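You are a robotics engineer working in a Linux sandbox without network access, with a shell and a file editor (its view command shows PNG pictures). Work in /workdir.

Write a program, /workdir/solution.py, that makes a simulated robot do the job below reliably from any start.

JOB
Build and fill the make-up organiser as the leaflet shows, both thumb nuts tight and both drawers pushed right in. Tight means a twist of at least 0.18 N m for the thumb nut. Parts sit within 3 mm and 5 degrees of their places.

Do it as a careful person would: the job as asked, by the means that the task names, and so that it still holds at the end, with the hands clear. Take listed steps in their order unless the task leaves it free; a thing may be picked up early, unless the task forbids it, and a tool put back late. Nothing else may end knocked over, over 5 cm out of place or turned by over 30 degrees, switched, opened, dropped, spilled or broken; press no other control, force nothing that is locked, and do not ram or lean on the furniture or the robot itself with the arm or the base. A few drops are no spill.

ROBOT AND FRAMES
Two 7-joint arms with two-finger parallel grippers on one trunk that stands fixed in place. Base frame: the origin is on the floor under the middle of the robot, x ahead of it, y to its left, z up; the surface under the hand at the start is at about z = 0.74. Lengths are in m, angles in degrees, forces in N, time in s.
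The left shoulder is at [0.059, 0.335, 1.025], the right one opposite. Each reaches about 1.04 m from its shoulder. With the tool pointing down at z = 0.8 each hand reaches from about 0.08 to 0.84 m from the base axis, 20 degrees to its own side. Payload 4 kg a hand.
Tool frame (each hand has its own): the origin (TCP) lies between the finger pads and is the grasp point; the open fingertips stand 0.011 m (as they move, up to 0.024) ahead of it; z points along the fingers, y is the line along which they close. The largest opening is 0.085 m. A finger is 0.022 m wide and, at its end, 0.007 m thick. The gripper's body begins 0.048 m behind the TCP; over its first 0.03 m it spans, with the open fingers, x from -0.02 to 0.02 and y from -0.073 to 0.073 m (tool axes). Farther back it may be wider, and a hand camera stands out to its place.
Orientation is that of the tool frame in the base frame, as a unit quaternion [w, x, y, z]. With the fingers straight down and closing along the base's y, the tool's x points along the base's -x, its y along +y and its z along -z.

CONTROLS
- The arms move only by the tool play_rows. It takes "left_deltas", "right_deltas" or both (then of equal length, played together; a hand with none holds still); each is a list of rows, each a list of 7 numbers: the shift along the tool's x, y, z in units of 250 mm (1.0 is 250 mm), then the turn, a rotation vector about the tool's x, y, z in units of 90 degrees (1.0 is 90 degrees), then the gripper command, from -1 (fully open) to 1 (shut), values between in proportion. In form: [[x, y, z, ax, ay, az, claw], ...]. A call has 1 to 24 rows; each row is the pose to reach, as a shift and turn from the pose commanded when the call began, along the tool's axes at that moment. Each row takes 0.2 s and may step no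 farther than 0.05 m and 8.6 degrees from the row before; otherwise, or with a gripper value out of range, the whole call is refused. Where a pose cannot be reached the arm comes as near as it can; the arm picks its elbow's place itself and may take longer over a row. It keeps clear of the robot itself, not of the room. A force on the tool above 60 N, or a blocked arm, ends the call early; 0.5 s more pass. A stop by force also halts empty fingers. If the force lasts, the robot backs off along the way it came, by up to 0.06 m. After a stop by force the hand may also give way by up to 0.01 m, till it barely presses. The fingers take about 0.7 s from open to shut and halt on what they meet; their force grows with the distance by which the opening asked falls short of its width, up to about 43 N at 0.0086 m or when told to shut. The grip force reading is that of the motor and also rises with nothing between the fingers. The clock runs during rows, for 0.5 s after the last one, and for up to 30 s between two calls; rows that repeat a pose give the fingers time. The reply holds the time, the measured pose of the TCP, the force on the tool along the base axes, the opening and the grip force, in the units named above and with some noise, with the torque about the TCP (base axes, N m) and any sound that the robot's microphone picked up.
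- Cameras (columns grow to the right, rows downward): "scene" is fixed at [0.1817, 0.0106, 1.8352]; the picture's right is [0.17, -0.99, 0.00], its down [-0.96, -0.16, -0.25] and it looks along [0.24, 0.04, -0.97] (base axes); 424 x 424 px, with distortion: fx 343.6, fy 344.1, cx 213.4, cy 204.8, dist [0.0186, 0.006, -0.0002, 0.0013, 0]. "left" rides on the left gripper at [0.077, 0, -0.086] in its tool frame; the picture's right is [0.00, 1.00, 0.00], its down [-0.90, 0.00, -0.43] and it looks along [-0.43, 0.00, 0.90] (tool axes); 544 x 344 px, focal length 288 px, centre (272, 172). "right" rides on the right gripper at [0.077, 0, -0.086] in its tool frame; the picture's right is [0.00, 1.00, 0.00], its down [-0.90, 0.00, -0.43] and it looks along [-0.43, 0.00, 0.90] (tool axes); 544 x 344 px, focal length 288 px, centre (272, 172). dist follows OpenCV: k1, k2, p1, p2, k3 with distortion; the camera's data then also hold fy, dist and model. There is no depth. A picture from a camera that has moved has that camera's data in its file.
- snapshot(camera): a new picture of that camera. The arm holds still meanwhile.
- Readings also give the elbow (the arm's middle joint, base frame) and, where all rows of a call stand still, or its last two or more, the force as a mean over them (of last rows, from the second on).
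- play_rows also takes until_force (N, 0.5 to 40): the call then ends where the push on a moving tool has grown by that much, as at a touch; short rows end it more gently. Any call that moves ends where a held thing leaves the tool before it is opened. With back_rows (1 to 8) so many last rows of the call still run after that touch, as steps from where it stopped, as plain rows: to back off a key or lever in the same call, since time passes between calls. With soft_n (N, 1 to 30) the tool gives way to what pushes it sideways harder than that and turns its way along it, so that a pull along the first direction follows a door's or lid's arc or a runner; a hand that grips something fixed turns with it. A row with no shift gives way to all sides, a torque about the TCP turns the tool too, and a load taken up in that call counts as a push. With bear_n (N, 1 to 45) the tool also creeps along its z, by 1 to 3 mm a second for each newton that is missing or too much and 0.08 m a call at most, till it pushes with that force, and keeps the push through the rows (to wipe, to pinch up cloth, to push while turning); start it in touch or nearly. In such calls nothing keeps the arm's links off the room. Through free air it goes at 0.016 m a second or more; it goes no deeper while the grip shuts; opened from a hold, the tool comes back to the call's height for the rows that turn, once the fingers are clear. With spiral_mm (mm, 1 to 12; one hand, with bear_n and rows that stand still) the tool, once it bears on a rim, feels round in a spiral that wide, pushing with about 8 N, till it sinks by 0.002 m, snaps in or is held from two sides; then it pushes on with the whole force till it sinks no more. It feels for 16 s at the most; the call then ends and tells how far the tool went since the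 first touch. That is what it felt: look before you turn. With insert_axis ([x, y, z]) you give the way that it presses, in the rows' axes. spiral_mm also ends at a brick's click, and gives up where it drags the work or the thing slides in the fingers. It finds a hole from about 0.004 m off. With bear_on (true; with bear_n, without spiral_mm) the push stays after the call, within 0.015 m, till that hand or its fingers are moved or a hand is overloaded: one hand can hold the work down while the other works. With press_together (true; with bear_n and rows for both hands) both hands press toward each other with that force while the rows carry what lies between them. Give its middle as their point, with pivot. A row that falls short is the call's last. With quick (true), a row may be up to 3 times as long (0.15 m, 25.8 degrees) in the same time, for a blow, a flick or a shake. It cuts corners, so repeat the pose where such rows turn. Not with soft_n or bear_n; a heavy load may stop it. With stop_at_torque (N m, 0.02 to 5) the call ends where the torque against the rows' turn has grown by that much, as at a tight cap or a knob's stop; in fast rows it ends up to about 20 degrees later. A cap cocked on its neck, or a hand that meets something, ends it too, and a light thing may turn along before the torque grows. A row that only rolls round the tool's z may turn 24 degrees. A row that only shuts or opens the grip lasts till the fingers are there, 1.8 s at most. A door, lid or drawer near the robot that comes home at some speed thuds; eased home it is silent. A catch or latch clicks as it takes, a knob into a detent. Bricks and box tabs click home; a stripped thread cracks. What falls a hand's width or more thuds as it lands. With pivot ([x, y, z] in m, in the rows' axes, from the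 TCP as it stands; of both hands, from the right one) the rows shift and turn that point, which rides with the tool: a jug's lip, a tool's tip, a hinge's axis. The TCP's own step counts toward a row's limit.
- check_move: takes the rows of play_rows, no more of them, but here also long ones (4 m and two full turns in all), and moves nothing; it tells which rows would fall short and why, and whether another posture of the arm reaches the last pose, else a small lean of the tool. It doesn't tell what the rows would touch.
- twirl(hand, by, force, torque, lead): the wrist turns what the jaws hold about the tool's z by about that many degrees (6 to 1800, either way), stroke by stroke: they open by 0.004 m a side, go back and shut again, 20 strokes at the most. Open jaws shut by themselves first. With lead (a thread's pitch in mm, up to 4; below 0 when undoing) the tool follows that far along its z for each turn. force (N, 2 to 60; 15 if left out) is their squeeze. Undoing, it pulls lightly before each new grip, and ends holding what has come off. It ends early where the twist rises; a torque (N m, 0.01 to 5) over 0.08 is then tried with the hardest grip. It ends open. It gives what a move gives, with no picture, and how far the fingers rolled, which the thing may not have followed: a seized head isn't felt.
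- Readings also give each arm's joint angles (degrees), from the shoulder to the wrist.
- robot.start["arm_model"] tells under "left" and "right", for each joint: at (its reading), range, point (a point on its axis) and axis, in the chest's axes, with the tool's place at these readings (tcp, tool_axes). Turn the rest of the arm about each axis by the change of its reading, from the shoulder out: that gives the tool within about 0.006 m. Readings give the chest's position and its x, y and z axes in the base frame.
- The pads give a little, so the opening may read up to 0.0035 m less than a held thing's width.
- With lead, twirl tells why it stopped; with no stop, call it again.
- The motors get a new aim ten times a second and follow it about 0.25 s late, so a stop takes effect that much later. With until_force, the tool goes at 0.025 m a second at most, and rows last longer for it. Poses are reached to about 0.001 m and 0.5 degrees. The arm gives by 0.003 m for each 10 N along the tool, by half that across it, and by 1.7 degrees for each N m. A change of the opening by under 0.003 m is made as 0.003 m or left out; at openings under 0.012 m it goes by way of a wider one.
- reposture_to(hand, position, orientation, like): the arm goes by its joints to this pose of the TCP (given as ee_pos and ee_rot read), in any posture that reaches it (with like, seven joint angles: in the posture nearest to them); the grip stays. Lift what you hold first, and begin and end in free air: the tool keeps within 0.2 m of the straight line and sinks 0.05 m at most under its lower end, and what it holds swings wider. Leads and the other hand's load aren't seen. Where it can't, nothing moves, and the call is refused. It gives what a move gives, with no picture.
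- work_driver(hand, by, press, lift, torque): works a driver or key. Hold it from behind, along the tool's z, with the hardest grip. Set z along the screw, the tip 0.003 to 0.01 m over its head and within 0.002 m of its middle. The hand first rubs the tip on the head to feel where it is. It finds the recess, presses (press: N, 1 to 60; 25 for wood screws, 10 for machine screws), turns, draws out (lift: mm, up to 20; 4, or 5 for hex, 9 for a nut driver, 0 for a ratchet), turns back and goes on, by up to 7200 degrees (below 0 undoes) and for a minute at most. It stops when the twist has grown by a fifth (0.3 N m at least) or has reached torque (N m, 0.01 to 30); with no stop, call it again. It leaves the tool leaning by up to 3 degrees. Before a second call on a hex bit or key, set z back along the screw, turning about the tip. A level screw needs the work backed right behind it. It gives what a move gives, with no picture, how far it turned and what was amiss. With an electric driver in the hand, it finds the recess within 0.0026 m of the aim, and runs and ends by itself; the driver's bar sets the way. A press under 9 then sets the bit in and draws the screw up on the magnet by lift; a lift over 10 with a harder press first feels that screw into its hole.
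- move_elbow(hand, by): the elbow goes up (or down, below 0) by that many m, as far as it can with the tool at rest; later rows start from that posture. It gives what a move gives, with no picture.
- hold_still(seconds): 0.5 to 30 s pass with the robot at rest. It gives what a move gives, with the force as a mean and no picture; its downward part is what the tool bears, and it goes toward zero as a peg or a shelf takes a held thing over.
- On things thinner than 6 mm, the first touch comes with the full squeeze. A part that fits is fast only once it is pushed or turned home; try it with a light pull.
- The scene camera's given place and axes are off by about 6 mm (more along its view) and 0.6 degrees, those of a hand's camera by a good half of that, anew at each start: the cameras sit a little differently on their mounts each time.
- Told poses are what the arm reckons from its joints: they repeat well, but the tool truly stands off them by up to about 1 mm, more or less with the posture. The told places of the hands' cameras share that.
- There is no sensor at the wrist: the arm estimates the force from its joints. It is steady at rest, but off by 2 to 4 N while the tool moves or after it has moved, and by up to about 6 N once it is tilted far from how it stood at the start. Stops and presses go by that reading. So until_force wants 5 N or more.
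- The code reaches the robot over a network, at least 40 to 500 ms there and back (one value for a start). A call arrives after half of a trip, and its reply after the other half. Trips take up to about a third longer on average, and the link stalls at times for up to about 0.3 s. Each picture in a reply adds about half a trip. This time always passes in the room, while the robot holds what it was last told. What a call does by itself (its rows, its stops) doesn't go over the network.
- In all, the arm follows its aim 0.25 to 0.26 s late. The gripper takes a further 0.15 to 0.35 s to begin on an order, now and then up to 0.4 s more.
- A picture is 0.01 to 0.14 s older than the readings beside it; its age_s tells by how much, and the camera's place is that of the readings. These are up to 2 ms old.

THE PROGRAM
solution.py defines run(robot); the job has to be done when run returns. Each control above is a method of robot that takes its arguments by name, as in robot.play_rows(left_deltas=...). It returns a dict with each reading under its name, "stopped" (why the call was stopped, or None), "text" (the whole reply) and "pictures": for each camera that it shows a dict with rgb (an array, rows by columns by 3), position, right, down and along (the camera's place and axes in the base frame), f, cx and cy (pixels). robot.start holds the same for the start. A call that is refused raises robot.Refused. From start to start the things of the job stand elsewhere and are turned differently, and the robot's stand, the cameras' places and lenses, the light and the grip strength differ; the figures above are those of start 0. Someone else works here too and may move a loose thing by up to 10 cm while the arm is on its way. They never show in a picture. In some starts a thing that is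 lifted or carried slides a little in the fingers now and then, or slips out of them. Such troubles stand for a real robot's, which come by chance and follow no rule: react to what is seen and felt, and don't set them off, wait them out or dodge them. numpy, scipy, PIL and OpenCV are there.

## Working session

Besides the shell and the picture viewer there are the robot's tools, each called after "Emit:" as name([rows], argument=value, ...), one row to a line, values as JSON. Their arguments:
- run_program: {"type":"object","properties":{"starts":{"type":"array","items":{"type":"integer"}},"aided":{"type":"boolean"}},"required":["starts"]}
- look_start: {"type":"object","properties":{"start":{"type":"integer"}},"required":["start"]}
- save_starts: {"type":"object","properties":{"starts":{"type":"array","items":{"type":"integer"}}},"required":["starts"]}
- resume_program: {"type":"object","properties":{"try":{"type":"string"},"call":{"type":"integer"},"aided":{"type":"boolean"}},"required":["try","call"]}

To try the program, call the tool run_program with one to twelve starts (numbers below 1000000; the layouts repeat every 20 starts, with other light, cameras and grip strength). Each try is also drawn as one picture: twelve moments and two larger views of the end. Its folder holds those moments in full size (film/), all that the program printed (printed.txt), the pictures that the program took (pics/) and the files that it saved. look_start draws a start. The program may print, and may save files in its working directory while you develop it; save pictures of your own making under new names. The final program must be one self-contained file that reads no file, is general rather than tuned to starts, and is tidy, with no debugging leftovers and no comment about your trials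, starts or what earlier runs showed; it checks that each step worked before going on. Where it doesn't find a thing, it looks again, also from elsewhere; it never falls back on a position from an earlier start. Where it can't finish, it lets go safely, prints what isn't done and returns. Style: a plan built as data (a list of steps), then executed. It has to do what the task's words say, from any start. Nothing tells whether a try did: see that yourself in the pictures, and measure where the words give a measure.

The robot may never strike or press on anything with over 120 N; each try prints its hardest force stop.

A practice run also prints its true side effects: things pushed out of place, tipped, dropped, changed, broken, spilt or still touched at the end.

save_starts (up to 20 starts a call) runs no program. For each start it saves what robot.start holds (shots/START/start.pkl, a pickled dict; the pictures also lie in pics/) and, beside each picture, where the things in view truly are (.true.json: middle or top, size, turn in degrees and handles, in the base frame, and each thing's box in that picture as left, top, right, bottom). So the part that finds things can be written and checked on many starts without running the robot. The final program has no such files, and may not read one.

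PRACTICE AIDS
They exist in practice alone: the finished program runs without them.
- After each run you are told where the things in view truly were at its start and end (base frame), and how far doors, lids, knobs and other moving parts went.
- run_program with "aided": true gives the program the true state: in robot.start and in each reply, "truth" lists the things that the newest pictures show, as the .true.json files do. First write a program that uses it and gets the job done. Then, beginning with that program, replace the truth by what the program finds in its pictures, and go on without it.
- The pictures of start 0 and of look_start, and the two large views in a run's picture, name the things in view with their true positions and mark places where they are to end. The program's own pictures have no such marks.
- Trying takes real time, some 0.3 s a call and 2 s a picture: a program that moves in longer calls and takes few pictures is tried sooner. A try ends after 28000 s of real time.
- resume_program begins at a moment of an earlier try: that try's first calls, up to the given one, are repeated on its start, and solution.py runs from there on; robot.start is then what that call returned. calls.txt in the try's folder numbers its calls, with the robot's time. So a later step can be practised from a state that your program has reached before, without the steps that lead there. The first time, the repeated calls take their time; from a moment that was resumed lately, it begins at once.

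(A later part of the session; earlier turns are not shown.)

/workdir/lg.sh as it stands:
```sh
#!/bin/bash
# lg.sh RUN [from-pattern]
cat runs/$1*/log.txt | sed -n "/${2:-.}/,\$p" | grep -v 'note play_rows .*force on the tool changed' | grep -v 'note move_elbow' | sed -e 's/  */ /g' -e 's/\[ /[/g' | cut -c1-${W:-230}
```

View /workdir/runs/022_start39/film.png

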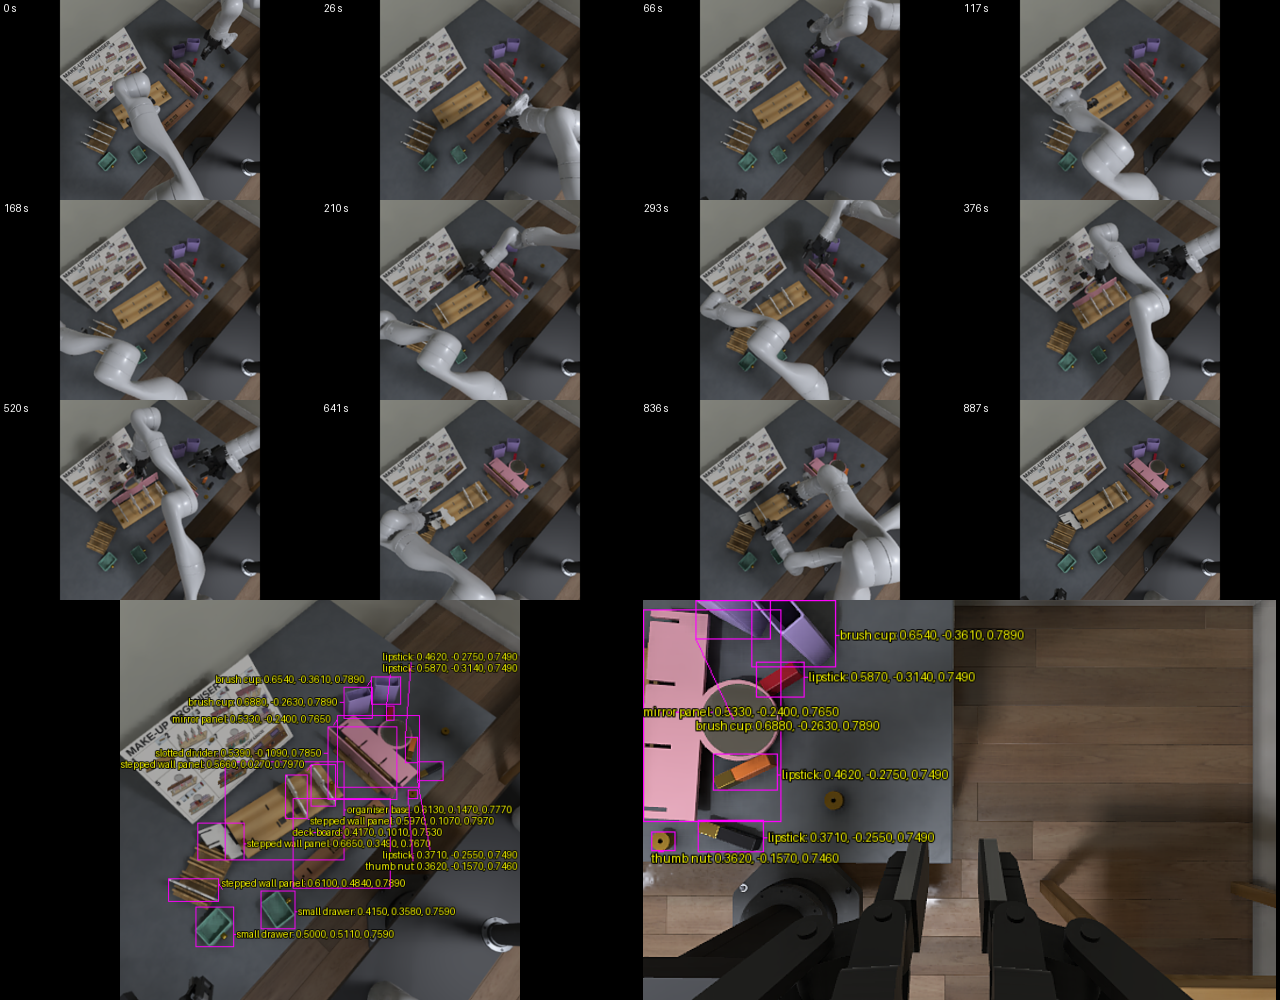

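```bash
cd /workdir && ./lg.sh 022_start39 | grep -v 'head pan' | sed -n '121,215p' | cut -c1-200
```

```text
215| advance [0. 0. 43.] [-1.11 0.12 45.47 0.06 0.33 -0.12] [-0.1, -1.5, 1.3]
216| spiral [0.59 0.5 44.83 0.59 -0.01 -0.91] [1.6, -2.0, 6.0]
219| base 0.86 [1.05 0.36 -0.03 -0.02 0.19 -0.22]
219| slide? 0.68 0.95 [-1.16 -0.2 6.97 -0.11 1.14 -0.03]
219| measure mirror 2 0.95 held [-2.31 -0.45 12.23 0.21 -2.06 -0.41] 0.0052
220| advance [0. 0. -1.] stopped [0.41 -0.93 34.58 -0.07 -0.09 0.88] [1.7, -0.1, -0.5]
221| spiral [-0.97 0.18 30.34 0.16 0.26 0.28] [1.3, 2.9, 7.2]
225| base 0.67 [-0.75 -0.07 0.5 -0.01 -0.04 0.49]
225| measure mirror 2 0.84 held [-2.79 -0.51 11.51 -0.24 -1.96 -0.07] 0.0052
226| advance [0. 0. -1.] stopped [1.69 -0.01 30.26 0.09 -0.16 -0.2 ] [1.7, 1.9, 0.0]
227| spiral [1.29 -0.23 29.8 0.56 0.12 0.65] [3.3, 1.4, 5.8]
228| short left [-0.66 0.04 3.95 0.17 -0.1 0.59] [33.6, 53.8, 24.4, 40.1, -7.2, 90.2, -96.8]
232| base 0.71 [-0.38 -0.15 0.23 0.01 -0.01 0.01]
232| measure mirror 2 0.89 held [-2.19 -0.59 11.49 -0.9 -2.92 0.2 ] 0.0052
233| advance [0. 0. -1.] stopped [2.98 0.48 30.38 0.01 -0.37 0.04] [2.0, 1.8, -1.4]
234| spiral [0.93 -0.33 29.52 0.36 0.15 0.73] [2.7, 0.3, 5.3]
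235| short left [-0.76 -0.11 3.93 0.1 0. 0.51] [33.6, 55.1, 24.6, 37.8, -6.6, 92.2, -97.6]
239| base 0.76 [-0.04 -0.08 -0.75 0.02 0. -0.31]
239| measure mirror 2 0.88 held [-1.31 -0.54 9.45 -1.19 -4.43 0.41] 0.0052
240| advance [0. 0. -1.] stopped [2.61 1.16 32.88 0.14 -0.47 -0.14] [1.4, 1.1, -1.0]
241| spiral [2.1 -0.21 32.2 0.43 -0.02 0.63] [4.3, 1.1, 4.7]
245| base 0.76 [0.59 -0.05 -0.81 -0.02 -0.05 0.02]
245| measure mirror 2 0.91 held [-0.58 -0.52 9.48 -1.2 -5.38 0.02] 0.0052
246| advance [0. 0. -1.] stopped [1.21 0.28 33.24 0.21 -0.12 0.37] [2.5, 0.6, 0.5]
247| spiral [1.05 -1.9 32.63 0.12 0.05 1.1 ] [3.4, 1.0, 6.7]
248| short left [-0.67 0.19 3.96 0.02 0.07 0.49] [34.6, 56.1, 24.9, 36.3, -5.0, 93.6, -98.4]
252| base 0.76 [0.29 0.09 0.24 0.03 -0.01 0.01]
252| measure mirror 2 0.94 held [-0.88 -0.62 7.97 -1.82 -6.35 0.2 ] 0.0052
253| advance [0. 0. -1.] stopped [2. 0.45 34.2 0.2 -0.59 -0.2 ] [2.7, -1.3, -0.5]
254| spiral [-0.5 0.35 32.23 0.21 -0.09 0.19] [5.6, 2.3, 5.4]
257| !! trouble the mirror panel doesn't go in
257| == checkpoint trouble clock 516.2 real 416
258| == checkpoint held mirror panel clock 517.8 real 417
263| base 0.54 [-0.59 0.15 0.52 0. -0.08 0.14]
263| inspect wall 1 0.36 0.33 [-1.21 -0.51 -0.84 -0.5 -1.83 2.29]
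263| doubt wall white
265| !! trouble wall 1 doesn't stand as it was put
265| == checkpoint trouble clock 533.7 real 435
277| below 0.27 [0.2 1.44 -4.83 1.97 -0.65 -1.9 ]
277| located False 0.26 0.53 [726.47 355.78 742.49 -118.14 17.64 118.14]
277| located True 0.42 0.94 [616.82 252.43 759.07 -74.95 -63.2 -77.37]
277| refind wall [616.82 252.43 759.07 -74.95 -63.2 -77.37] moved [26.93 -18.81 2.52 1.2 -88.29 1.4 ]
283| measure mirror 1 0.84 held [-1.64 0.57 12.49 -1.39 -1.21 -1.01] 0.0049
292| refit wall 0.95 [0.01 0.32 0.3 0.13 0.02 -0.01]
296| refit wall 0.92 [0.05 -0.04 -0.15 -0.06 0.02 0.01]
297| note play_rows left stopped in row 1 (left hand): the held thing left the tool; the commanded pose is now the measured one ['stopped in row 1 (left hand): the held thing left the tool; the comman
297| grasp left wall err [-4.34 -7.09 11.25 0.88 -0.34 0.05] gap 0.0 75 [13.64 7. 37.5 -69.28 -69.28 69.28]
299| doubt wall white
299| !! trouble the fingers didn't close on the wall
299| == checkpoint trouble clock 619.9 real 483
310| below 0.95 [-0.47 6.27 -5.05 7.12 -1.68 -0.04]
310| refind wall [622.46 246.51 758.5 -70.97 -68.1 -71.37] moved [-0.47 6.27 -5.05 7.12 -1.68 -0.04]
310| doubt wall white
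310| !! trouble there is no way to bring a wall to its place
310| == checkpoint trouble clock 637.4 real 491
320| below 0.97 [0.47 -0.19 -0.02 0.18 0.04 -0.07]
320| refind wall [622.26 246.51 758.97 -70.78 -68.22 -71.31] moved [0.47 -0.19 -0.02 0.18 0.04 -0.07]
320| doubt wall white
320| !! trouble there is no way to bring a wall to its place
320| == checkpoint trouble clock 656.5 real 499
330| below 0.97 [-0.01 0.36 0.16 -0.08 -1.01 0.24]
330| refind wall [622.62 246.65 758.96 -71.71 -68.73 -70.71] moved [-0.01 0.36 0.16 -0.08 -1.01 0.24]
330| doubt wall white
330| !! trouble there is no way to bring a wall to its place
330| == checkpoint trouble clock 672.0 real 506
341| below 0.94 [-0.14 -0.21 -0.04 -0.12 0.95 0.31]
341| refind wall [622.41 246.61 758.82 -71.22 -67.75 -71.03] moved [-0.14 -0.21 -0.04 -0.12 0.95 0.31]
341| doubt wall white
341| !! trouble there is no way to bring a wall to its place
341| == checkpoint trouble clock 691.7 real 513
351| below 0.92 [0.13 -0.17 -0. 0.05 0.05 -0.18]
351| refind wall [622.25 246.62 758.95 -71.07 -67.87 -71.15] moved [0.13 -0.17 -0. 0.05 0.05 -0.18]
351| doubt wall white
351| !! trouble there is no way to bring a wall to its place
351| == checkpoint trouble clock 706.5 real 522
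362| below 0.94 [0.13 -0.04 -0.35 -0.01 0.05 0.01]
362| refind wall [622.19 246.28 759.08 -71.04 -67.82 -71.17] moved [0.13 -0.04 -0.35 -0.01 0.05 0.01]
362| doubt wall white
362| !! trouble there is no way to bring a wall to its place
362| == checkpoint trouble clock 726.5 real 529
372| below 0.96 [-0.09 0.2 0.07 -0.03 -0.04 0.05]
372| refind wall [622.4 246.34 759. -71.12 -67.8 -71.14] moved [-0.09 0.2 0.07 -0.03 -0.04 0.05]
372| doubt wall white
372| !! trouble there is no way to bring a wall to its place
372| == checkpoint trouble clock 741.4 real 536
383| below 0.95 [0.4 -0.46 0.38 0.02 -0.13 -0.05]
383| refind wall [621.95 246.73 759.4 -71.18 -67.94 -71.1 ] moved [0.4 -0.46 0.38 0.02 -0.13 -0.05]
386| refit wall 0.89 [-0.04 1.02 -0.11 0.09 -0.01 -0.02]
390| refit wall 0.88 [-2.06 -1.19 0.03 -0.07 -0.01 -0. ]
391| grasp left wall err [-1.52 -0.41 2.61 0.02 -0.09 -0.1 ] gap 0.0749 75 [13.64 7. 37.5 -69.28 -69.28 69.28]
394| measure wall 1 0.92 held [-1.15 -0.46 1.84 -0.08 -0.33 0.03] 0.0749
398| measure wall 1 0.88 held [-1.61 -0.36 2.53 -0.06 0.1 -0.09] 0.0749
402| refit wall 0.99 [2.21 1.4 -1.05 -0.07 0.03 -0.12]
406| refit wall 0.99 [-0.23 0.3 -1.02 -0.22 0.1 0.1 ]
407| grasp right wall err [-0.54 0.45 0.76 0.22 -0.49 -0.14] gap 0.0049 5 [0. -64.64 29.61 -90.73 -90.73 -52.38]
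```

```bash
cd /workdir && cat src/k_fitting.py
```

```text
# ---------------------------------------------------------------- putting parts in their seats

SEATED = spread(0.6, 0.6, 0.3, 0.3, 0.3, 0.3)
TIGHT = 0.28
SNUG_TRIES = [(0, 0, yaw) for yaw in (0, 0, 0.5, -0.5, 1, -1)]
LOOSE_TRIES = [(0, 0, 0)] + [(1.3 * x, 1.3 * y, 0) for x, y in ((1, 0), (-1, 0), (0, 1), (0, -1), *product((1, -1), (1, -1)))]


class Step(NamedTuple):
    """A part, its seat on the base and the way from there into free air (mm), how it is put in and how brought home."""
    name: str
    kind: str
    seat: tuple
    way: tuple
    method: str
    finish: str = None
    colour: str = None

    def takes(self, thing):
        return thing.kind == self.kind and self.colour in (None, thing.colour)


class Fitting:
    """One hand brings a part into its seat, while the other hand's camera watches."""

    def __init__(self, job, hand, step, thing, symmetry):
        self.job, self.hand, self.step, self.thing, self.symmetry = job, hand, step, thing, symmetry
        self.arm = job.arms[hand]
        self.cameras = [hand]
        self.felt = False

    def run(self):
        """Do what is left to do, also after a mishap."""
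        if self.thing.holder == self.hand:
            try:
                self.hover()
                self.review_walls()
                getattr(self, self.step.method)()
            except Trouble:
                if not (self.job.has_lost(self.hand) and self.is_guided()):
                    self.withdraw()
                    raise
                self.job.release(self.hand, self.job.base)
                self.inspect()
            checkpoint(self.job, "let go " + self.step.name)  #dbg
        if self.step.finish:
            getattr(self, self.step.finish)()
        self.confirm()

    def seat(self):
        return self.job.base.pose @ at(*self.step.seat)

    def home(self):
        """The part's pose on the base once it is in its seat."""
        return at(*self.step.seat) @ self.symmetry

    def tool(self, away):
        """The tool's pose when the part is `away` from its seat."""
        return self.seat() @ away @ self.symmetry @ inv(self.thing.pose)

    def away(self):
        """Where the part is, as seen from its seat."""
        return inv(self.seat()) @ self.thing.placed(self.job.rig.tools()) @ inv(self.symmetry)

    def height(self, x=0):
        """How many mm the part is above its seat, at this place along it."""
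        return apply(self.away(), (x * MM, 0, 0))[2] / MM

    def is_guided(self):
        """Whether the part is so far in that it stays on its way without the hand."""
        return np.linalg.norm(self.away()[:3, 3]) / MM < np.linalg.norm(self.step.way[1]) - 6

    def hover(self):
        """Bring the part to the outer end of its way, and the other hand's camera to where it sees that."""
        job, other = self.job, other_hand(self.hand)
        tools = [self.tool(at(*offset)) for offset in self.step.way]
        inner, outer = tools[0], tools[-1]
        tools.append(inner @ shift(z=-BACK))
        job.make_room(self.hand, tools)
        job.travel(self.hand, moved(outer, 0.012 * UP))
        if job.watch(other, self.thing, [inner @ self.thing.pose, outer @ self.thing.pose], tools):
            self.cameras = [other, self.hand]

    def review_walls(self):
        """Make sure that the walls stand as they were put, as long as no panel holds them."""
        job, walls = self.job, list(self.job.seated.values())
        if walls and all(wall.thing.kind == "wall" for wall in walls):
            views = job.look(*self.cameras)
            self.track_base(views)
            for wall in walls:
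                if job.strays.count(wall.thing) < 3 and in_sight(wall.thing, views, job.things):
                    if wall.judge(views) < 0.45 or not wall.is_home():
                        wall.give_up()
                        raise Trouble(f"{wall.step.name} doesn't stand as it was put")
                    wall.thing.pose = wall.home()

    def withdraw(self):
        """Take a part that is still held back out along its way."""
        if self.thing.holder == self.hand and np.linalg.norm(self.away()[:3, 3]) < 0.12:
            way = np.array(self.step.way) * MM
            for start, end in zip(way, way[1:]):
                left = max((end - self.away()[:3, 3]) @ unit(end - start), 0)
                self.arm.feel(moved(self.arm.aimed(), self.seat()[:3, :3] @ unit(end - start) * left), 15)

    def track_base(self, views):
        job, base = self.job, self.job.base
        riders = [rider for rider in job.riders(base) if rider is not self.thing]
        last = base.pose
        share = fit({base: SLID}, views, job.things, (4, 3, 2, 1.5), riders=riders)[base]
        if share < 0.65:
            starts = [last @ flat(x * MM, y * MM, 0, yaw) for x, y, yaw in product((-5, 0, 5), (-5, 0, 5), (-2, 0, 2))]
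            share = best_fit(base, [base.pose] + starts, SLID, views, job.things, riders=riders)
        log("   base", round(share, 2), md(inv(last) @ base.pose))  #dbg
        if share < 0.5:
            base.pose = last
            job.doubt(base)
            raise Trouble("the base isn't where it was")

    def measure(self):
        views = self.job.look(*self.cameras)
        self.track_base(views)
        self.job.measure(self.hand, views, over_base=True)

    def advance(self, away):
        """Set the part on course, then move it on to `away` or till it meets something."""
        goal, now = self.tool(away), self.arm.aimed()
        left = (now - goal)[:3, 3] @ self.seat()[:3, :3]
        left = left * (np.abs(left) == np.abs(left).max())
        first = moved(goal, self.seat()[:3, :3] @ (left - np.clip(left, -0.002, 0.002)))
        rows = np.concatenate([between(now, first, 0.003), between(first, goal, 0.003)])
        stopped = self.arm.play(rows, free=away[2, 3] > 0.012, until_force=5)
        log("   advance", md(away)[:3], "stopped" if stopped else "", md(self.away()), self.arm.reading("ft_force"))  #dbg

    def feel_in(self):
        """Feel round for the opening, bearing on the rim."""
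        self.arm.bear(-UP, 8, spiral_mm=2)
        log("   spiral", md(self.away()), self.arm.reading("ft_force"))  #dbg

    def lower(self, offset, slack=2.2):
        """Lower the part to `offset` (mm); where it lands on a rim, feel for the opening."""
        enough, snug = max(offset[2], 0) + slack, self.thing.kind != "cup"
        for x, y, yaw in SNUG_TRIES if snug else LOOSE_TRIES:
            self.measure()
            if self.height() > enough:
                self.advance(at(*offset) @ at(x, y, 0) @ turn("z", yaw * 0.06 / max(self.thing.shape.radius, 0.06)))
            if self.height() > enough and snug:
                self.feel_in()
            if self.height() < enough:
                return
            self.arm.go(moved(self.arm.pose(), 0.004 * UP))
        raise Trouble(f"the {self.step.name} doesn't go in")

    def insert(self):
        """Lower the part down its way and let go."""
        for offset in self.step.way[::-1]:
            if self.height() > offset[2] + 2.2:
                self.lower(offset)
        self.job.release(self.hand, self.job.base)

    def lay(self):
        """Thread the deck onto the stud by the hand, swing its far end onto the other stud, and lower it."""
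        end = STUD_X * np.sign((self.symmetry @ inv(self.thing.pose))[0, 3])

        def ends(near, far):
            """The deck with its holes at these (y, z) from their seats."""
            slope_y, slope_z = np.degrees(np.subtract(near, far) / (2 * end))
            return at(end, *near) @ turn("z", slope_y) @ turn("y", -slope_z) @ at(-end, 0, 0)

        def swing(near, far, width):
            rows = [self.tool(ends((0, near), (width * share, far))) for share in (-1, -0.5, 0, 0.5, 1, 1, 0.5, 0, -0.5, -1, -1, 0)]
            self.arm.play(rows, free=False)

        for near, far in (((-4, 42), (-4, 42)), ((-4, 26), (-5, 29)), ((0, 21), (-3, 26)), ((0, 10), (-3, 20))):
            self.measure()
            self.advance(ends(near, far))
        if self.height(end) > 13:
            self.feel_in()
        for width in (3, 4, 5, 6):
            if self.height(end) > 13:
                raise Trouble("the deck doesn't go over the stud")
            swing(9, 16 - width, width)
            self.measure()
            log("   ends", self.height(end), self.height(-end))  #dbg
            if self.height(-end) < 17.5 - width:
                break
        else:
            raise Trouble("the deck doesn't go over the far stud")
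        self.advance(ends((0, -1), (0, -2)))
        if self.height(end) > 2.2:
            self.feel_in()
        self.measure()
        log("   ends", self.height(end), self.height(-end))  #dbg
        if self.height(-end) > 2.2:
            swing(0, -3, 2)
        self.job.release(self.hand, self.job.base)

    def thread(self):
        """Set the nut on its stud."""
        for offset in self.step.way[:0:-1]:
            self.lower(offset)
        self.lower((0, 0, 5), 4.5)
        self.arm.jaws(0.036)
        self.thing.holder, self.thing.pose = self.job.base, self.home()

    def tighten(self):
        """Spin the nut down till it is tight."""
        arm = self.arm
        self.job.park(other_hand(self.hand))
        self.cameras = [self.hand]
        for _ in range(8):
            yaw = yaw_of(inv(self.seat()) @ arm.aimed())
            arm.go(self.seat() @ flat(0, 0, 0.0055 + fingertip(0.026), yaw) @ turn("x", 180))
            reason = arm.twirl(720, lead=1.0, torque=TIGHT)
            self.felt = bool(reason) and "torque asked" in reason
            seen = self.inspect() > 0.3
            if self.felt or not seen:
                break
        arm.go(arm.aimed() @ shift(z=-BACK), 0.015)
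        if seen and not self.felt:
            raise Trouble(f"the {self.step.name} doesn't get tight")

    def slide(self):
        """Start the drawer in its bay and let go of it."""
        inner, mouth, above = np.array(self.step.way)
        for offset in (above, mouth):
            self.measure()
            self.advance(at(*offset))
        for x, z in ((0, 0), (0, -0.7), (0, 0.7), (0.8, 0), (-0.8, 0), (0, -1.4)):
            self.measure()
            self.advance(at(*mouth + (x, 10, z)))
            self.measure()
            if self.away()[1, 3] / MM > mouth[1] + 8:
                break
            self.advance(at(*mouth))
        else:
            raise Trouble(f"{self.step.name} doesn't go into its bay")
        self.advance(at(*inner))
        self.measure()
        self.job.release(self.hand, self.job.base)

    def push(self):
        """Push the drawer by its knob, with shut fingers, till it stops."""
        job, pushes = self.job, pushes_of("drawer")
        clear = min(self.away()[1, 3] / MM, 0) - 4
        berth = Berth(self.seat(), np.array([(0, -MM, 0), (0, clear * MM, 0)]) @ self.seat()[:3, :3].T)
        costs = np.array([job.planner.rate(hand, self.thing, pushes, berth) + (hand != self.hand) for hand in HANDS])
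        if not np.isfinite(costs).any():
            raise Trouble(f"no hand gets at the knob of {self.step.name}")
        (side, index), = cheapest(costs, 1)
        hand, push = HANDS[side], pushes[index].pose
        arm = job.arms[hand]
        arm.jaws(0)
        job.make_room(hand, [self.seat() @ push])
        job.travel(hand, self.seat() @ at(0, clear, 0) @ push)
        log("   push", hand, md(push), md(self.away()))  #dbg
        for force in (5, 6, 8, 11):
            arm.feel(self.seat() @ at(0, 3, 0) @ push, force)
            pushed = arm.pose() @ inv(push)
            log("   pushed", md(inv(self.seat()) @ pushed), arm.reading("ft_force"))  #dbg
            if (inv(self.seat()) @ pushed)[1, 3] > -0.0008:
                break
        arm.go(arm.pose() @ inv(push) @ at(0, -8, 0) @ push)
        arm.go(arm.aimed() @ shift(z=-BACK), 0.015)
        self.track_base(job.look(*self.cameras))
        depth = (inv(self.seat()) @ pushed)[1, 3] / MM
        self.thing.pose = at(*self.step.seat) @ at(0, min(depth, 0), 0)
        if depth < -1.5:
            raise Trouble(f"{self.step.name} sticks")
        self.felt = depth < 2.4

    def inspect(self):
        views = self.job.look(*self.cameras)
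        self.track_base(views)
        return self.judge(views)

    def judge(self, views):
        """Fit the part, let go of, to views: in its seat, unless another pose fits clearly better.

        Gives the share of its edges that were found.
        """
        thing, home, last = self.thing, self.home(), self.thing.pose
        share = best_fit(thing, [home], SEATED, views, self.job.things, (3, 2, 1.5))
        seated, outward = thing.pose, unit(np.subtract(self.step.way[1], self.step.way[0]))
        starts = [last] + [at(*outward * distance) @ home for distance in (3, 6, 9, 12)]
        starts += [home @ turn("y", lean) for lean in (-4, 4) if thing.kind == "wall"]
        other = best_fit(thing, starts, JOLTED, views, self.job.things) if share < 0.88 else 0
        log("   inspect", self.step.name, round(share, 2), round(other, 2), md(self.away()))  #dbg
        if other > max(share + 0.12, 0.6):
            return other
        thing.pose = seated
        return share

    def is_home(self):
        away, shape = self.away(), self.thing.shape
        feet = shape.corners[shape.corners[:, 2] == shape.low[2]]
        lean = 2.5 if self.thing.kind == "wall" else 4
        return ((apply(away, feet) - feet)[:, 2].max() < 0.0026 and away[2, 2] > np.cos(np.radians(lean))
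                and np.linalg.norm((apply(away, shape.middle) - shape.middle)[:2]) < 0.004)

    def confirm(self):
        """Make sure that the part sits in its seat, with looks from elsewhere if the first leaves doubt."""
        job, thing = self.job, self.thing
        for hand in (None, self.hand, other_hand(self.hand)):
            if hand and job.watch(hand, thing, [thing.placed()]):
                self.cameras = [hand]
            seen = self.inspect() > 0.5
            if (seen or self.felt) and self.is_home():
                thing.pose = self.home()
                job.seated[self.step.name] = self
                return
        if not (seen and self.step.finish):
            self.give_up()
        raise Trouble(f"the {self.step.name} doesn't sit in its place")

    def give_up(self):
        self.job.seated.pop(self.step.name, None)
        self.job.lose(self.thing)


class Job(Handling):
    """Works through the steps of a plan."""

    def __init__(self, robot):
        super().__init__(robot)
        self.seated = {}
        self.fitting = None

    def memory(self):  #dbg
        ix = lambda t: self.things.index(t) if t in self.things else None; ft = lambda f: (f.hand, f.step.name, ix(f.thing), f.symmetry, f.cameras)  #dbg
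        return dict(holds={h: (tuple(g.grip), g.pose, 1) for h, g in self.holds.items()}, area=self.planner.area, seated={k: ix(f.thing) for k, f in self.seated.items()}, doubted=[ix(t) for t in self.doubted], strays=[ix(t) for t in self.strays], origins={ix(t): p for t, p in self.origins.items()}, fitting=self.fitting and ft(self.fitting))  #dbg

    def left_of(self, plan):
        return [step for step in plan if step.name not in self.seated]

    def carry_out(self, plan):
        """Work on the first step that isn't done, by as many changes of grip and fresh starts as it takes."""
        effort = Counter()
        while self.left_of(plan):
            step = self.left_of(plan)[0]
            if not effort[step]: checkpoint(self, step.name)  #dbg
            effort[step] += 1
            if effort[step] > 60:
                raise Trouble(f"the {step.name} doesn't get to its place")
            try:
                self.settle_doubts()
                self.work_on(step)
            except Trouble as trouble:
                log("!! trouble", trouble)  #dbg
                checkpoint(self, "trouble")  #dbg
                effort[step] += 4
                if effort[step] > 56:
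                    raise
                self.recover()

    def work_on(self, step):
        """Do the next thing that brings a step on."""
        if self.fitting and self.fitting.step is step and self.fitting.thing.holder is self.base:
            return self.fitting.run()
        berth = Berth(self.base.pose @ at(*step.seat), np.array(step.way) * MM @ self.base.pose[:3, :3].T)
        hand = next((hand for hand in HANDS if self.load(hand)), None)
        if hand is None:
            return self.fetch(step, berth)
        thing = self.load(hand)
        if not step.takes(thing) or self.planner.is_blocked(thing, berth):
            return self.put_aside(hand) if thing.kind in STANDERS else self.let_go(hand)
        grip, start = self.holds[hand].grip._replace(pose=inv(thing.pose)), thing.placed(self.rig.tools())
        target = (self.planner.seating(hand, thing, grip, start, berth)
                  or self.planner.detour(hand, thing, grip, start, self.planner.offers(thing, berth)))
        if target is None:
            self.let_go(hand)
            raise Trouble(f"the {step.kind} can't be brought to its place in this grip")
        if isinstance(target, Meeting):
            self.hand_over(hand, target)
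        elif target.way is LIFT:
            self.set_down(hand, target)
        else:
            checkpoint(self, "held " + step.name)  #dbg
            self.fitting = Fitting(self, hand, step, thing, inv(berth.pose) @ target.pose)
            self.fitting.run()

    def fetch(self, step, berth):
        """Pick up a part for a step, one that has gone astray first; else what is in its way."""
        loose = [thing for thing in self.things if step.takes(thing) and thing.holder is not self.base]
        if not loose:
            thing = next(thing for thing in self.missing if step.takes(thing))
            self.missing.remove(thing)
            self.things.append(thing)
            self.doubt(thing)
            raise Trouble(f"the {step.kind} is nowhere to be seen")
        for group in [[thing] for thing in loose if thing in self.strays] + [loose] + [[thing] for thing in loose]:
            choice = self.planner.fetching(group, berth) or len(group) == 1 and self.clearing(group[0], berth)
            if choice:
                return self.pick(*choice)
        self.doubt(loose[0].holder or loose[0])
        raise Trouble(f"there is no way to bring a {step.kind} to its place")

    def clearing(self, thing, berth):
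        """Which hand is to pick up which loose thing that keeps a part from its seat, and in which grip; or None."""
        planner, ends = self.planner, (thing.placed(), berth.pose)
        loose = [other for other in self.things if other.holder is None and other.kind in STANDERS and other is not thing]
        loose.sort(key=lambda other: min(separation(other.shape, other.pose[None], thing.shape, end, 1)[0] for end in ends))
        planner.ignored, culprits = loose[:5], []
        for other in loose[:5][::-1] if planner.fetching([thing], berth) else []:
            planner.ignored.remove(other)
            if not planner.fetching([thing], berth):
                planner.ignored.append(other)
                culprits.append(other)
        planner.ignored = []
        for other in culprits:
            grips = grips_of(other.kind)
            costs = np.array([planner.rate(hand, other, grips, Berth(other.pose, LIFT)) for hand in HANDS])
            for side, index in cheapest(costs, 1):
                return HANDS[side], other, grips[index]
        return None

    def put_aside(self, hand):
        """Stand what a hand holds on a free spot, well away from the organiser and from where it stood."""
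        thing = self.load(hand)
        grip, start = self.holds[hand].grip._replace(pose=inv(thing.pose)), thing.placed(self.rig.tools())
        shunned = np.vstack([apply(self.base.pose, [(x, -0.07, 0) for x in (-0.12, 0, 0.12)]), self.origins[thing][:3, 3]])
        berth = self.planner.spot(hand, thing, grip, start, [(hand, grip)], shunned)
        if berth is None:
            raise Trouble(f"there is no free spot for the {thing.kind}")
        self.set_down(hand, berth)

    def let_go(self, hand):
        """Put down what a hand holds: where it came from, else on a free spot, else on what is below it."""
        for way in (lambda: self.set_down(hand, Berth(self.origins[self.load(hand)], LIFT)), lambda: self.put_aside(hand)):
            if self.load(hand):
                with suppress(Trouble):
                    way()
        if self.load(hand):
            self.arms[hand].feel(moved(self.arms[hand].aimed(), -0.4 * UP), pace=0.005)
            self.release(hand)

    def stand_down(self):
        """Leave both hands empty and clear of everything."""
        for hand in HANDS:
            with suppress(Trouble):
                self.recover()
                self.let_go(hand)
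                self.park(hand)
```

```bash
cd /workdir && cat vw.py | head -50; python vw.py 022_start39 207 210 219 225 && echo ok
```

```text
"""vw.py RUN call[:kind[:zoom[:pad]]]...  overlay of the model (as it was at the NEXT look, or that look with suffix b) on pictures"""
from devlib import *
S=load(sys.argv[1]); ims=[]
def world(s):
    th=[Thing(k,p,c) for k,c,p,h in s['things']]
    for t,(k,c,p,h) in zip(th,s['things']): t.holder=th[h] if isinstance(h,int) else h
    return th
for a in sys.argv[2:]:
    f=a.split(':'); before=f[0].endswith('b'); c=int(f[0].rstrip('b')); i=min(range(len(S)),key=lambda i:abs(S[i]['call']-c)); s=S[i]
    nxt=next((x for x in S[i:] if x['call']>s['call']+1),s); th=world(s if before else nxt); v=views2([s],s['mounts'])[0]
    kind=f[1] if len(f)>1 else ''; z=int(f[2]) if len(f)>2 else 1; pad=int(f[3]) if len(f)>3 else 30
    sel=[t for t in th if t.kind==kind]
    if sel:
        sel=[min(sel,key=lambda t:min(np.linalg.norm(t.placed(v.tools)[:3,3]-v.tools[h][:3,3]) for h in HANDS))]
        px=v.project(apply(sel[0].placed(v.tools),sel[0].shape.surface(.01))); lo=np.maximum(px.min(0)-pad,0).astype(int)*z; hi=np.maximum(px.max(0)+pad,5).astype(int)*z
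    im=draw(v,[t for t in th if len(t.shape.points) and (t in sel or t.kind=='base' or t.holder is th[0] or not kind)] if kind!='raw' else [],th,z=z,crop=False)[::-1,::-1]
    if sel: im=im[lo[1]:hi[1],lo[0]:hi[0]]
    ims.append(im)
sheet_out(ims,W=max(1100,min(1660,sum(i.shape[1]+4 for i in ims))))
ok
```

```bash
cd /workdir && cat src/j_job.py
```

```text
# ---------------------------------------------------------------- getting about and looking

RACKED = {"wall": spread(0.7, 1, 0.2, 0.1, 1, 0.3), "mirror": spread(1, 0.7, 0.2, 1, 0.1, 0.2),
          "divider": spread(1, 0.7, 0.2, 1, 0.1, 0.2)}


def overhead(x, y):
    """The tool pose from which the camera looks straight down on a place of the table."""
    return frame((x, y, TABLE + 0.48), rot("z", -90) @ rot("x", 180)) @ inv(CAMERA_MOUNT)


def within_reach(places):
    return (places[:, 0] > 0.17) & (np.hypot(places[:, 0] - 0.06, np.abs(places[:, 1]) - 0.33) < 0.84)


def facing_robot(places):
    return (np.abs(places[:, 0] - 0.7) < 0.27) & (np.abs(places[:, 1]) < 0.6) & (np.sin(places[:, 2]) < -0.6)


class Bench:
    """The robot at its table: what it knows of the things, and how it gets about among them."""

    def __init__(self, robot):
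        self.rig = Rig(robot)
        self.arms = self.rig.arms
        self.things = []
        self.doubted, self.strays, self.missing = [], [], []
        self.planner = Planner(robot.start, self.things)
        self.base = None

    def load(self, hand):
        return next((thing for thing in self.things if thing.holder == hand), None)

    def riders(self, holder):
        return [thing for thing in self.things if thing.holder is holder and thing.kind in FRAME_PARTS]

    def doubt(self, thing):
        if thing not in self.doubted:
            log("   doubt", thing.kind, thing.colour)  #dbg
            self.doubted.append(thing)

    def lose(self, thing):
        """Count a part as lying about, to be looked for and fetched anew."""
        thing.holder, thing.pose = None, thing.placed(self.rig.tools())
        self.strays.append(thing)
        self.doubt(thing)

    def look(self, *hands):
        """New views; loose things that are missing from them are noted."""
        views = self.rig.look(*hands)
        for thing in self.things:
            if thing.holder is None and thing.kind in STANDERS and any(seems_gone(thing, view, self.things) for view in views):
                self.doubt(thing)
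        return views

    def try_travel(self, hand, goal, effort=0):
        """Take a hand to a pose if there is a free way, planning anew where the arm falls short."""
        arm, other, model = self.arms[hand], other_hand(hand), self.planner.arms[hand]
        for _ in range(3):
            rows = self.planner.route(hand, arm.aimed(), model.sign * arm.reading("joint angles")[6], goal,
                                      round(max(arm.gap(), 0) / MM), self.load(hand),
                                      (self.arms[other].pose(), self.load(other)), effort=effort)
            if rows is None:
                return False
            arrived = arm.follow(rows)
            if np.linalg.norm(model.bones(model.solve(arm.told()[None]))[0] - arm.reading("elbow")) > 0.1:
                arm.raise_elbow()
            if arrived:
                return True
        return False

    def travel(self, hand, goal):
        """Take a hand to a pose; the other one steps aside if it is in the way."""
        self.unwind(hand)
        if not self.try_travel(hand, goal, 60):
            self.park(other_hand(hand))
            if not self.try_travel(hand, goal, 500):
                raise Trouble(f"there is no free way for the {hand} hand")

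    def parking(self, hand):
        return overhead(0.42, 0.58 * self.planner.arms[hand].sign)

    def park(self, hand):
        if apart(self.arms[hand].aimed(), self.parking(hand))[0] > 0.02 and not self.try_travel(hand, self.parking(hand), 300):
            raise Trouble(f"the {hand} hand finds no way aside")
        if self.arms[hand].wound_up():
            self.swing_to_parking(hand)

    def swing_to_parking(self, hand):
        model, parking = self.planner.arms[hand], self.parking(hand)
        self.arms[hand].swing(parking, model.as_read(model.solve(parking[None])[0]))

    def unwind(self, hand):
        if self.arms[hand].wound_up():
            log("   unwind", hand, self.arms[hand].reading("joint angles"))  #dbg
            with suppress(Trouble):
                self.park(hand)

    def make_room(self, hand, tools):
        """Park the other hand if it is too near to these poses."""
        other = other_hand(hand)
        if self.planner.arm_clearance(hand, np.array(tools), self.load(hand), (self.arms[other].pose(), None)).min() < 0.06:
            self.park(other)

    def stand_at_best(self, hand, tools, merits):
        """Take a hand to the best of these poses that it can get to. Tells whether there was one."""
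        if not len(tools):
            return False
        self.unwind(hand)
        model = self.planner.arms[hand]
        joints, now = model.solve(tools), model.solve(self.arms[hand].aimed()[None])
        costs = np.abs(joints - now).max(1) / 900 + 0.2 * np.exp(-model.room(joints) / 15) - merits
        return any(self.try_travel(hand, tools[index]) for index, in cheapest(costs, 8))

    def watch(self, hand, thing, poses, others=()):
        """Put a hand's camera where it sees much of a thing at these poses, clear of the other arm at `others`."""
        other = other_hand(hand)
        points = thing.shape.points[::max(len(thing.shape.points) // 40, 1)]
        points = np.vstack([apply(pose, points) for pose in poses])
        normal = poses[0][:3, (thing.shape.high - thing.shape.low).argmin()]
        others = [(tool, self.load(other)) for tool in [self.arms[other].pose(), *others]]
        nearest = 0.15 + 0.7 * thing.shape.radius
        tools = self.planner.viewpoints(hand, points.mean(0), nearest + np.array([0, 0.07, 0.15, 0.25]), (25, 45, 62), others)
        blockers = [(shape, pose, 0) for shape, pose in self.planner.obstacles(thing)]
        blockers += [(gripper_shape(30), tool, 0) for tool, _ in others[:2]]
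        shown, merits = {}, []
        for camera in tools @ CAMERA_MOUNT:
            eye, local = camera[:3, 3], apply(inv(camera), points)
            key = tuple(eye.round(3))
            if key not in shown:
                shown[key] = ~hidden(points, eye, blockers)
            across, down = local[:, :2].T / local[:, 2]
            framed = (np.abs(across) < 0.9) & (down > -0.55) & (down < 0.2)
            facing = 0.5 + 0.5 * abs(camera[:3, 2] @ normal) if thing.kind in FRAME_PARTS else 1
            merits.append((shown[key] & framed).mean() * facing * (nearest / local[:, 2].mean()) ** 0.7)
        self.arms[hand].jaws(OPENING)
        return self.stand_at_best(hand, tools, np.array(merits))

    def look_around(self, hand, place, distances, tilts, count):
        """Views of a place from several sides, with the camera turned another way each time."""
        other, views = other_hand(hand), []
        self.arms[hand].jaws(OPENING)
        tools = self.planner.viewpoints(hand, place, distances, tilts, [(self.arms[other].pose(), self.load(other))])
        for _ in range(count):
            merits = -0.3 * tools[:, 2, 2]
            for view in views:
                taken = view.tools[hand]
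                merits += 0.5 * np.exp(-tools[:, :3, 0] @ taken[:3, 0] / 3) - np.exp(
                    -np.linalg.norm((tools - taken) @ CAMERA_MOUNT[:, 3], axis=1) / 0.15)
            if self.stand_at_best(hand, tools, merits):
                views += self.rig.look(hand)
        return views

    def overview(self):
        """Views of the whole table."""
        views = []
        for hand, outer, inner in (("left", 0.48, 0.12), ("right", -0.40, -0.08)):
            if self.load(hand):
                continue
            self.arms[hand].jaws(OPENING)
            for x, y in ((0.62, outer), (0.37, outer), (0.37, inner), (0.62, inner)):
                if self.try_travel(hand, overhead(x, y)):
                    views += self.rig.look(hand)
            for target, heading in (((0.62, inner), (1, 0)), ((0.55, outer * 0.85), (0.5, np.sign(outer)))):
                tools = self.planner.viewpoints(hand, np.r_[target, TABLE], (0.5, 0.56), (30, 40))
                if self.stand_at_best(hand, tools, 3 * (tools @ CAMERA_MOUNT)[:, :2, 2] @ unit(np.array(heading))):
                    views += self.rig.look(hand)
            self.park(hand)
        return views

    def survey(self, stock):
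        """Look the table over, find all things and calibrate the cameras."""
        unknown = Thing("unknown", shift(z=TABLE))
        self.things.append(unknown)
        for hand, arm in self.arms.items():
            arm.go(shift(z=max(1.13 - arm.aimed()[2, 3], 0)) @ arm.aimed())
            self.swing_to_parking(hand)
        views = self.overview()
        self.things.remove(unknown)
        self.take_stock(stock, views)
        for hand in HANDS:
            end = 0.07 * np.sign(self.base.pose[1, 0]) * self.planner.arms[hand].sign
            views += self.look_around(hand, apply(self.base.pose, (end, 0, 0)), (0.22,), (15, 30), 3)
            self.park(hand)
        fit({thing: STANDING for thing in self.things if thing.holder is None and len(thing.shape.points)}, views,
            self.things, (3, 2, 1.5), calibrate=True)
        self.planner.area = cv2.convexHull(np.array([thing.placed()[:2, 3] for thing in self.things], np.float32))
        log("mounts", [md(inv(CAMERA_MOUNT) @ m) for m in self.rig.mounts.values()])  #dbg
        for t in self.things: log("  ", t.kind, t.colour, md(t.placed()))  #dbg

    def take_stock(self, stock, views):
        for kind, colour, riders in stock:
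            thing, rest = Thing(kind, np.eye(4), colour), rests_of(kind)[0]
            riders = [Thing(name, at(*place), holder=thing) for name, place in riders]
            rating, share = locate(thing, riders, [rest], views, self.things, facing_robot if kind == "leaflet" else within_reach)
            log("found", kind, colour, np.round((rating, share), 2))  #dbg
            if kind in STANDERS and (rating < 0.2 or share < 0.55):
                self.doubt(thing)
            self.things += [thing] + riders
            if kind == "base":
                self.base = thing
            if kind == "deck":
                fit({self.base: STANDING, thing: STANDING}, views, self.things, (6, 4, 2.5, 1.5), calibrate=True)
                self.things.append(Thing("deck rest", thing.pose @ inv(rest)))

    def refind(self, thing):
        """Look again for a thing: around where it was, then all over the table. Gives the views, if they show it."""
        last, riders = thing.pose, self.riders(thing)
        middle = apply(last, thing.shape.middle)
        free = [hand for hand in (HANDS if middle[1] > 0 else HANDS[::-1]) if not self.load(hand)]
        self.park(other_hand(free[0]))
        distance = 0.28 + thing.shape.radius
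        views = self.look_around(free[0], np.r_[middle[:2], TABLE], (distance, distance + 0.08), (10, 30), 3)
        known = [other for other in self.things if other not in self.doubted + riders and other.holder not in HANDS]
        for radius in (0.3, np.inf):
            if radius > 1:
                views += self.overview()
            if views and relocate(thing, riders, last, views, known, lambda places: (
                    within_reach(places) & (np.linalg.norm(places[:, :2] - middle[:2], axis=1) < radius))):
                log("   refind", thing.kind, md(thing.pose), "moved", md(inv(last) @ thing.pose))  #dbg
                return views
            thing.pose = last
        return []

    def settle_doubts(self):
        """Find the things that are in doubt. A part that can't be found is left out till it is needed."""
        while self.doubted:
            thing = self.doubted[0]
            views = self.refind(thing)
            if thing is self.base and not views:
                raise Trouble("the base is nowhere to be seen")
            self.doubted.pop(0)
            if thing.kind in PARTS and not views:
                log("!! missing", thing.kind)  #dbg
                self.things.remove(thing)
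                self.missing.append(thing)
            for rider in self.riders(thing) if thing is not self.base else []:
                if not views or best_fit(rider, [rider.pose], RACKED[rider.kind], views, self.things) < 0.45:
                    self.lose(rider)
        self.planner.ignored = []


# ---------------------------------------------------------------- handling parts

IN_HAND = spread(1, 0.3, 1, 0.2, 1, 0.2)
SLIPPED = spread(4, 0.3, 4, 0.4, 8, 0.4)


class Hold(NamedTuple):
    """How a hand holds its part: the grip, and the part's pose between the pads."""
    grip: Grip
    pose: np.ndarray


def held_as(pose, grip):
    """The hold nearest to a pose in the hand; the pads leave a part free only in their own plane."""
    return Hold(grip, from_vector(to_vector(pose @ grip.pose) * (1, 0, 1, 0, 1, 0)) @ inv(grip.pose))


class Handling(Bench):
    """Picking parts up, keeping track of them in the hand, passing them on and putting them down."""

    def __init__(self, robot):
        super().__init__(robot)
        self.holds, self.origins = {}, {}

    def refit(self, thing, views, freedom):
        """Fit a part that is about to be gripped to new views."""
        rack = thing.holder
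        before = thing.placed()  #dbg
        saved = {member: member.pose for member in (thing, rack or thing)}
        if rack:
            share = fit({thing: RACKED[thing.kind], rack: SLID}, views, self.things, (4, 3, 2, 1.5), riders=self.riders(rack))[thing]
        else:
            share = best_fit(thing, nearby(thing.pose), freedom, views, self.things)
        log("   refit", thing.kind, round(share, 2), md(inv(before) @ thing.placed()))  #dbg
        if share < 0.5:
            for member, pose in saved.items():
                member.pose = pose
            self.doubt(rack or thing)
            raise Trouble(f"the {thing.kind} isn't where it was")

    def pinching(self, hand, grip):
        """Whether the shut fingers have something of this grip's width between them."""
        return max(grip.width - 4, 1.2) < self.arms[hand].gap() / MM < grip.width + 3

    def has_lost(self, hand):
        return self.load(hand) is not None and not self.pinching(hand, self.holds[hand].grip)

    def grasp(self, hand, thing, grip, freedom=SLID):
        """Close a hand on a part; if that fails, the hand draws back."""
        arm = self.arms[hand]
        arm.jaws(grip.opening * MM)
        self.travel(hand, thing.placed() @ grip.pose @ shift(z=-BACK))
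        self.refit(thing, self.look(hand), freedom)
        if any(np.linalg.norm((other.placed() - thing.placed())[:2, 3]) < 0.25 for other in self.doubted if other is not thing):
            raise Trouble(f"something near the {thing.kind} was moved")
        start = thing.placed() @ grip.pose @ shift(z=0.006 - BACK)
        arm.go(start)
        try:
            if arm.feel(thing.placed() @ grip.pose, 8, 0.005):
                raise Trouble(f"the fingers met something on their way to the {thing.kind}")
            self.refit(thing, self.look(hand), freedom)
            arm.jaws(0)
            log("   grasp", hand, thing.kind, "err", md(inv(arm.pose()) @ thing.placed() @ grip.pose), "gap", arm.gap(), grip.width, md(grip.pose))  #dbg
            if not self.pinching(hand, grip):
                raise Trouble(f"the fingers didn't close on the {thing.kind}")
        except Trouble:
            arm.jaws(grip.opening * MM)
            arm.go(start, 0.015)
            self.doubt(thing.holder or thing)
            raise
        self.holds[hand] = held_as(inv(arm.pose()) @ thing.placed(), grip)
        thing.holder, thing.pose = hand, self.holds[hand].pose
        if thing in self.doubted:
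            self.doubted.remove(thing)

    def pick(self, hand, thing, grip):
        self.make_room(hand, [thing.placed() @ grip.pose @ shift(z=-back) for back in (0, BACK)])
        self.grasp(hand, thing, grip)
        if thing.kind in STANDERS or thing not in self.origins:
            self.origins[thing] = thing.placed(self.rig.tools())
        self.arms[hand].go(moved(self.arms[hand].aimed(), LIFT[-1]), 0.015)
        self.measure(hand, self.look(hand))

    def measure(self, hand, views, over_base=False):
        """Fit what a hand holds to new views; where its edges have gone, it has slid and is searched for."""
        thing, hold = self.load(hand), self.holds[hand]
        if self.has_lost(hand):
            raise Trouble(f"the {thing.kind} has left the fingers")
        if not in_sight(thing, views, self.things):
            log("   not in sight", thing.kind)  #dbg
            return
        freedom = {thing: IN_HAND, self.base: SLID} if over_base else {thing: IN_HAND}
        riders = self.riders(self.base) if over_base else ()

        def settle(candidate):
            share = fit(freedom, views, self.things, (4, 3, 2, 1.5), priors={thing: candidate.pose}, riders=riders)[thing]
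            return share, candidate, thing.pose, self.base.pose

        best, pad = settle(hold), shift(z=0.012)
        for enough, shifts, turns in ((0.82, (-4, 0, 4), range(-12, 13, 3)), (0.6, (-10, -4, 2, 8), range(-60, 61, 8))):
            if best[0] > enough:
                break
            starts = [pad @ at(x, 0, z + 3) @ turn("y", angle) @ inv(pad) @ hold.pose
                      for x, z, angle in product(shifts, shifts, turns)]
            starts.sort(key=lambda start: -edge_share(thing, start, views, self.things, 4))
            best_fit(thing, [inv(hold.grip.pose)] + starts[:8], SLIPPED, views, self.things, (5, 3.5, 2.5, 1.5))
            slid = held_as(thing.pose, hold.grip)
            thing.pose = slid.pose
            found = settle(slid)
            log("   slide?" if found[0] > best[0] + 0.08 else "   no slide", round(best[0], 2), round(found[0], 2), md(thing.pose @ inv(best[2])))  #dbg
            if found[0] > best[0] + 0.08:
                best = found
        share, self.holds[hand], thing.pose, self.base.pose = best
        log("   measure", thing.kind, len(views), round(share, 2), "held", md(thing.pose @ hold.grip.pose), self.arms[hand].gap())  #dbg
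        if share < 0.4:
            raise Trouble(f"the {thing.kind} isn't in the hand as it was")

    def release(self, hand, holder=None):
        arm, thing = self.arms[hand], self.load(hand)
        pose = arm.pose() @ thing.pose
        arm.jaws(self.holds[hand].grip.opening * MM)
        thing.holder, thing.pose = holder, inv(holder.pose) @ pose if holder else pose
        arm.go(arm.aimed() @ shift(z=-BACK), 0.015)

    def hand_over(self, hand, meeting):
        thing, giver, taker = self.load(hand), self.arms[hand], other_hand(hand)
        self.park(taker)
        self.travel(hand, meeting.pose @ inv(thing.pose))
        self.measure(hand, self.look(hand))
        held = thing.pose
        thing.holder, thing.pose = None, giver.pose() @ held
        try:
            self.grasp(taker, thing, meeting.grip, spread(2, 2, 2, 0.7, 0.7, 0.7))
        except Trouble:
            thing.holder, thing.pose = hand, held
            self.doubted[:] = [other for other in self.doubted if other is not thing]
            raise
        giver.jaws(self.holds[hand].grip.opening * MM)
        giver.go(giver.aimed() @ shift(z=-BACK), 0.015)
        self.park(hand)
        self.measure(taker, self.look(taker))

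    def set_down(self, hand, berth):
        arm, thing = self.arms[hand], self.load(hand)
        self.make_room(hand, [berth.pose @ inv(thing.pose)])
        self.travel(hand, moved(berth.pose, LIFT[-1]) @ inv(thing.pose))
        self.measure(hand, self.look(hand))
        arm.go(moved(berth.pose, 0.024 * UP) @ inv(thing.pose))
        arm.feel(moved(berth.pose, -0.001 * UP) @ inv(thing.pose))
        if (arm.pose() @ thing.pose - berth.pose)[2, 3] > 0.003:
            arm.bear(-UP, 6, spiral_mm=2)
        self.release(hand)
        thing.pose = berth.pose

    def recover(self):
        """After a mishap, note what has left the hands; it will be looked for below where it was lost."""
        for hand, arm in self.arms.items():
            if self.load(hand):
                self.rig.call("hold_still", seconds=1)
            if self.has_lost(hand):
                self.planner.ignored = [self.load(hand)]
                self.lose(self.load(hand))
                with suppress(Trouble):
                    arm.go(arm.aimed() @ shift(z=-0.03), 0.015)
```

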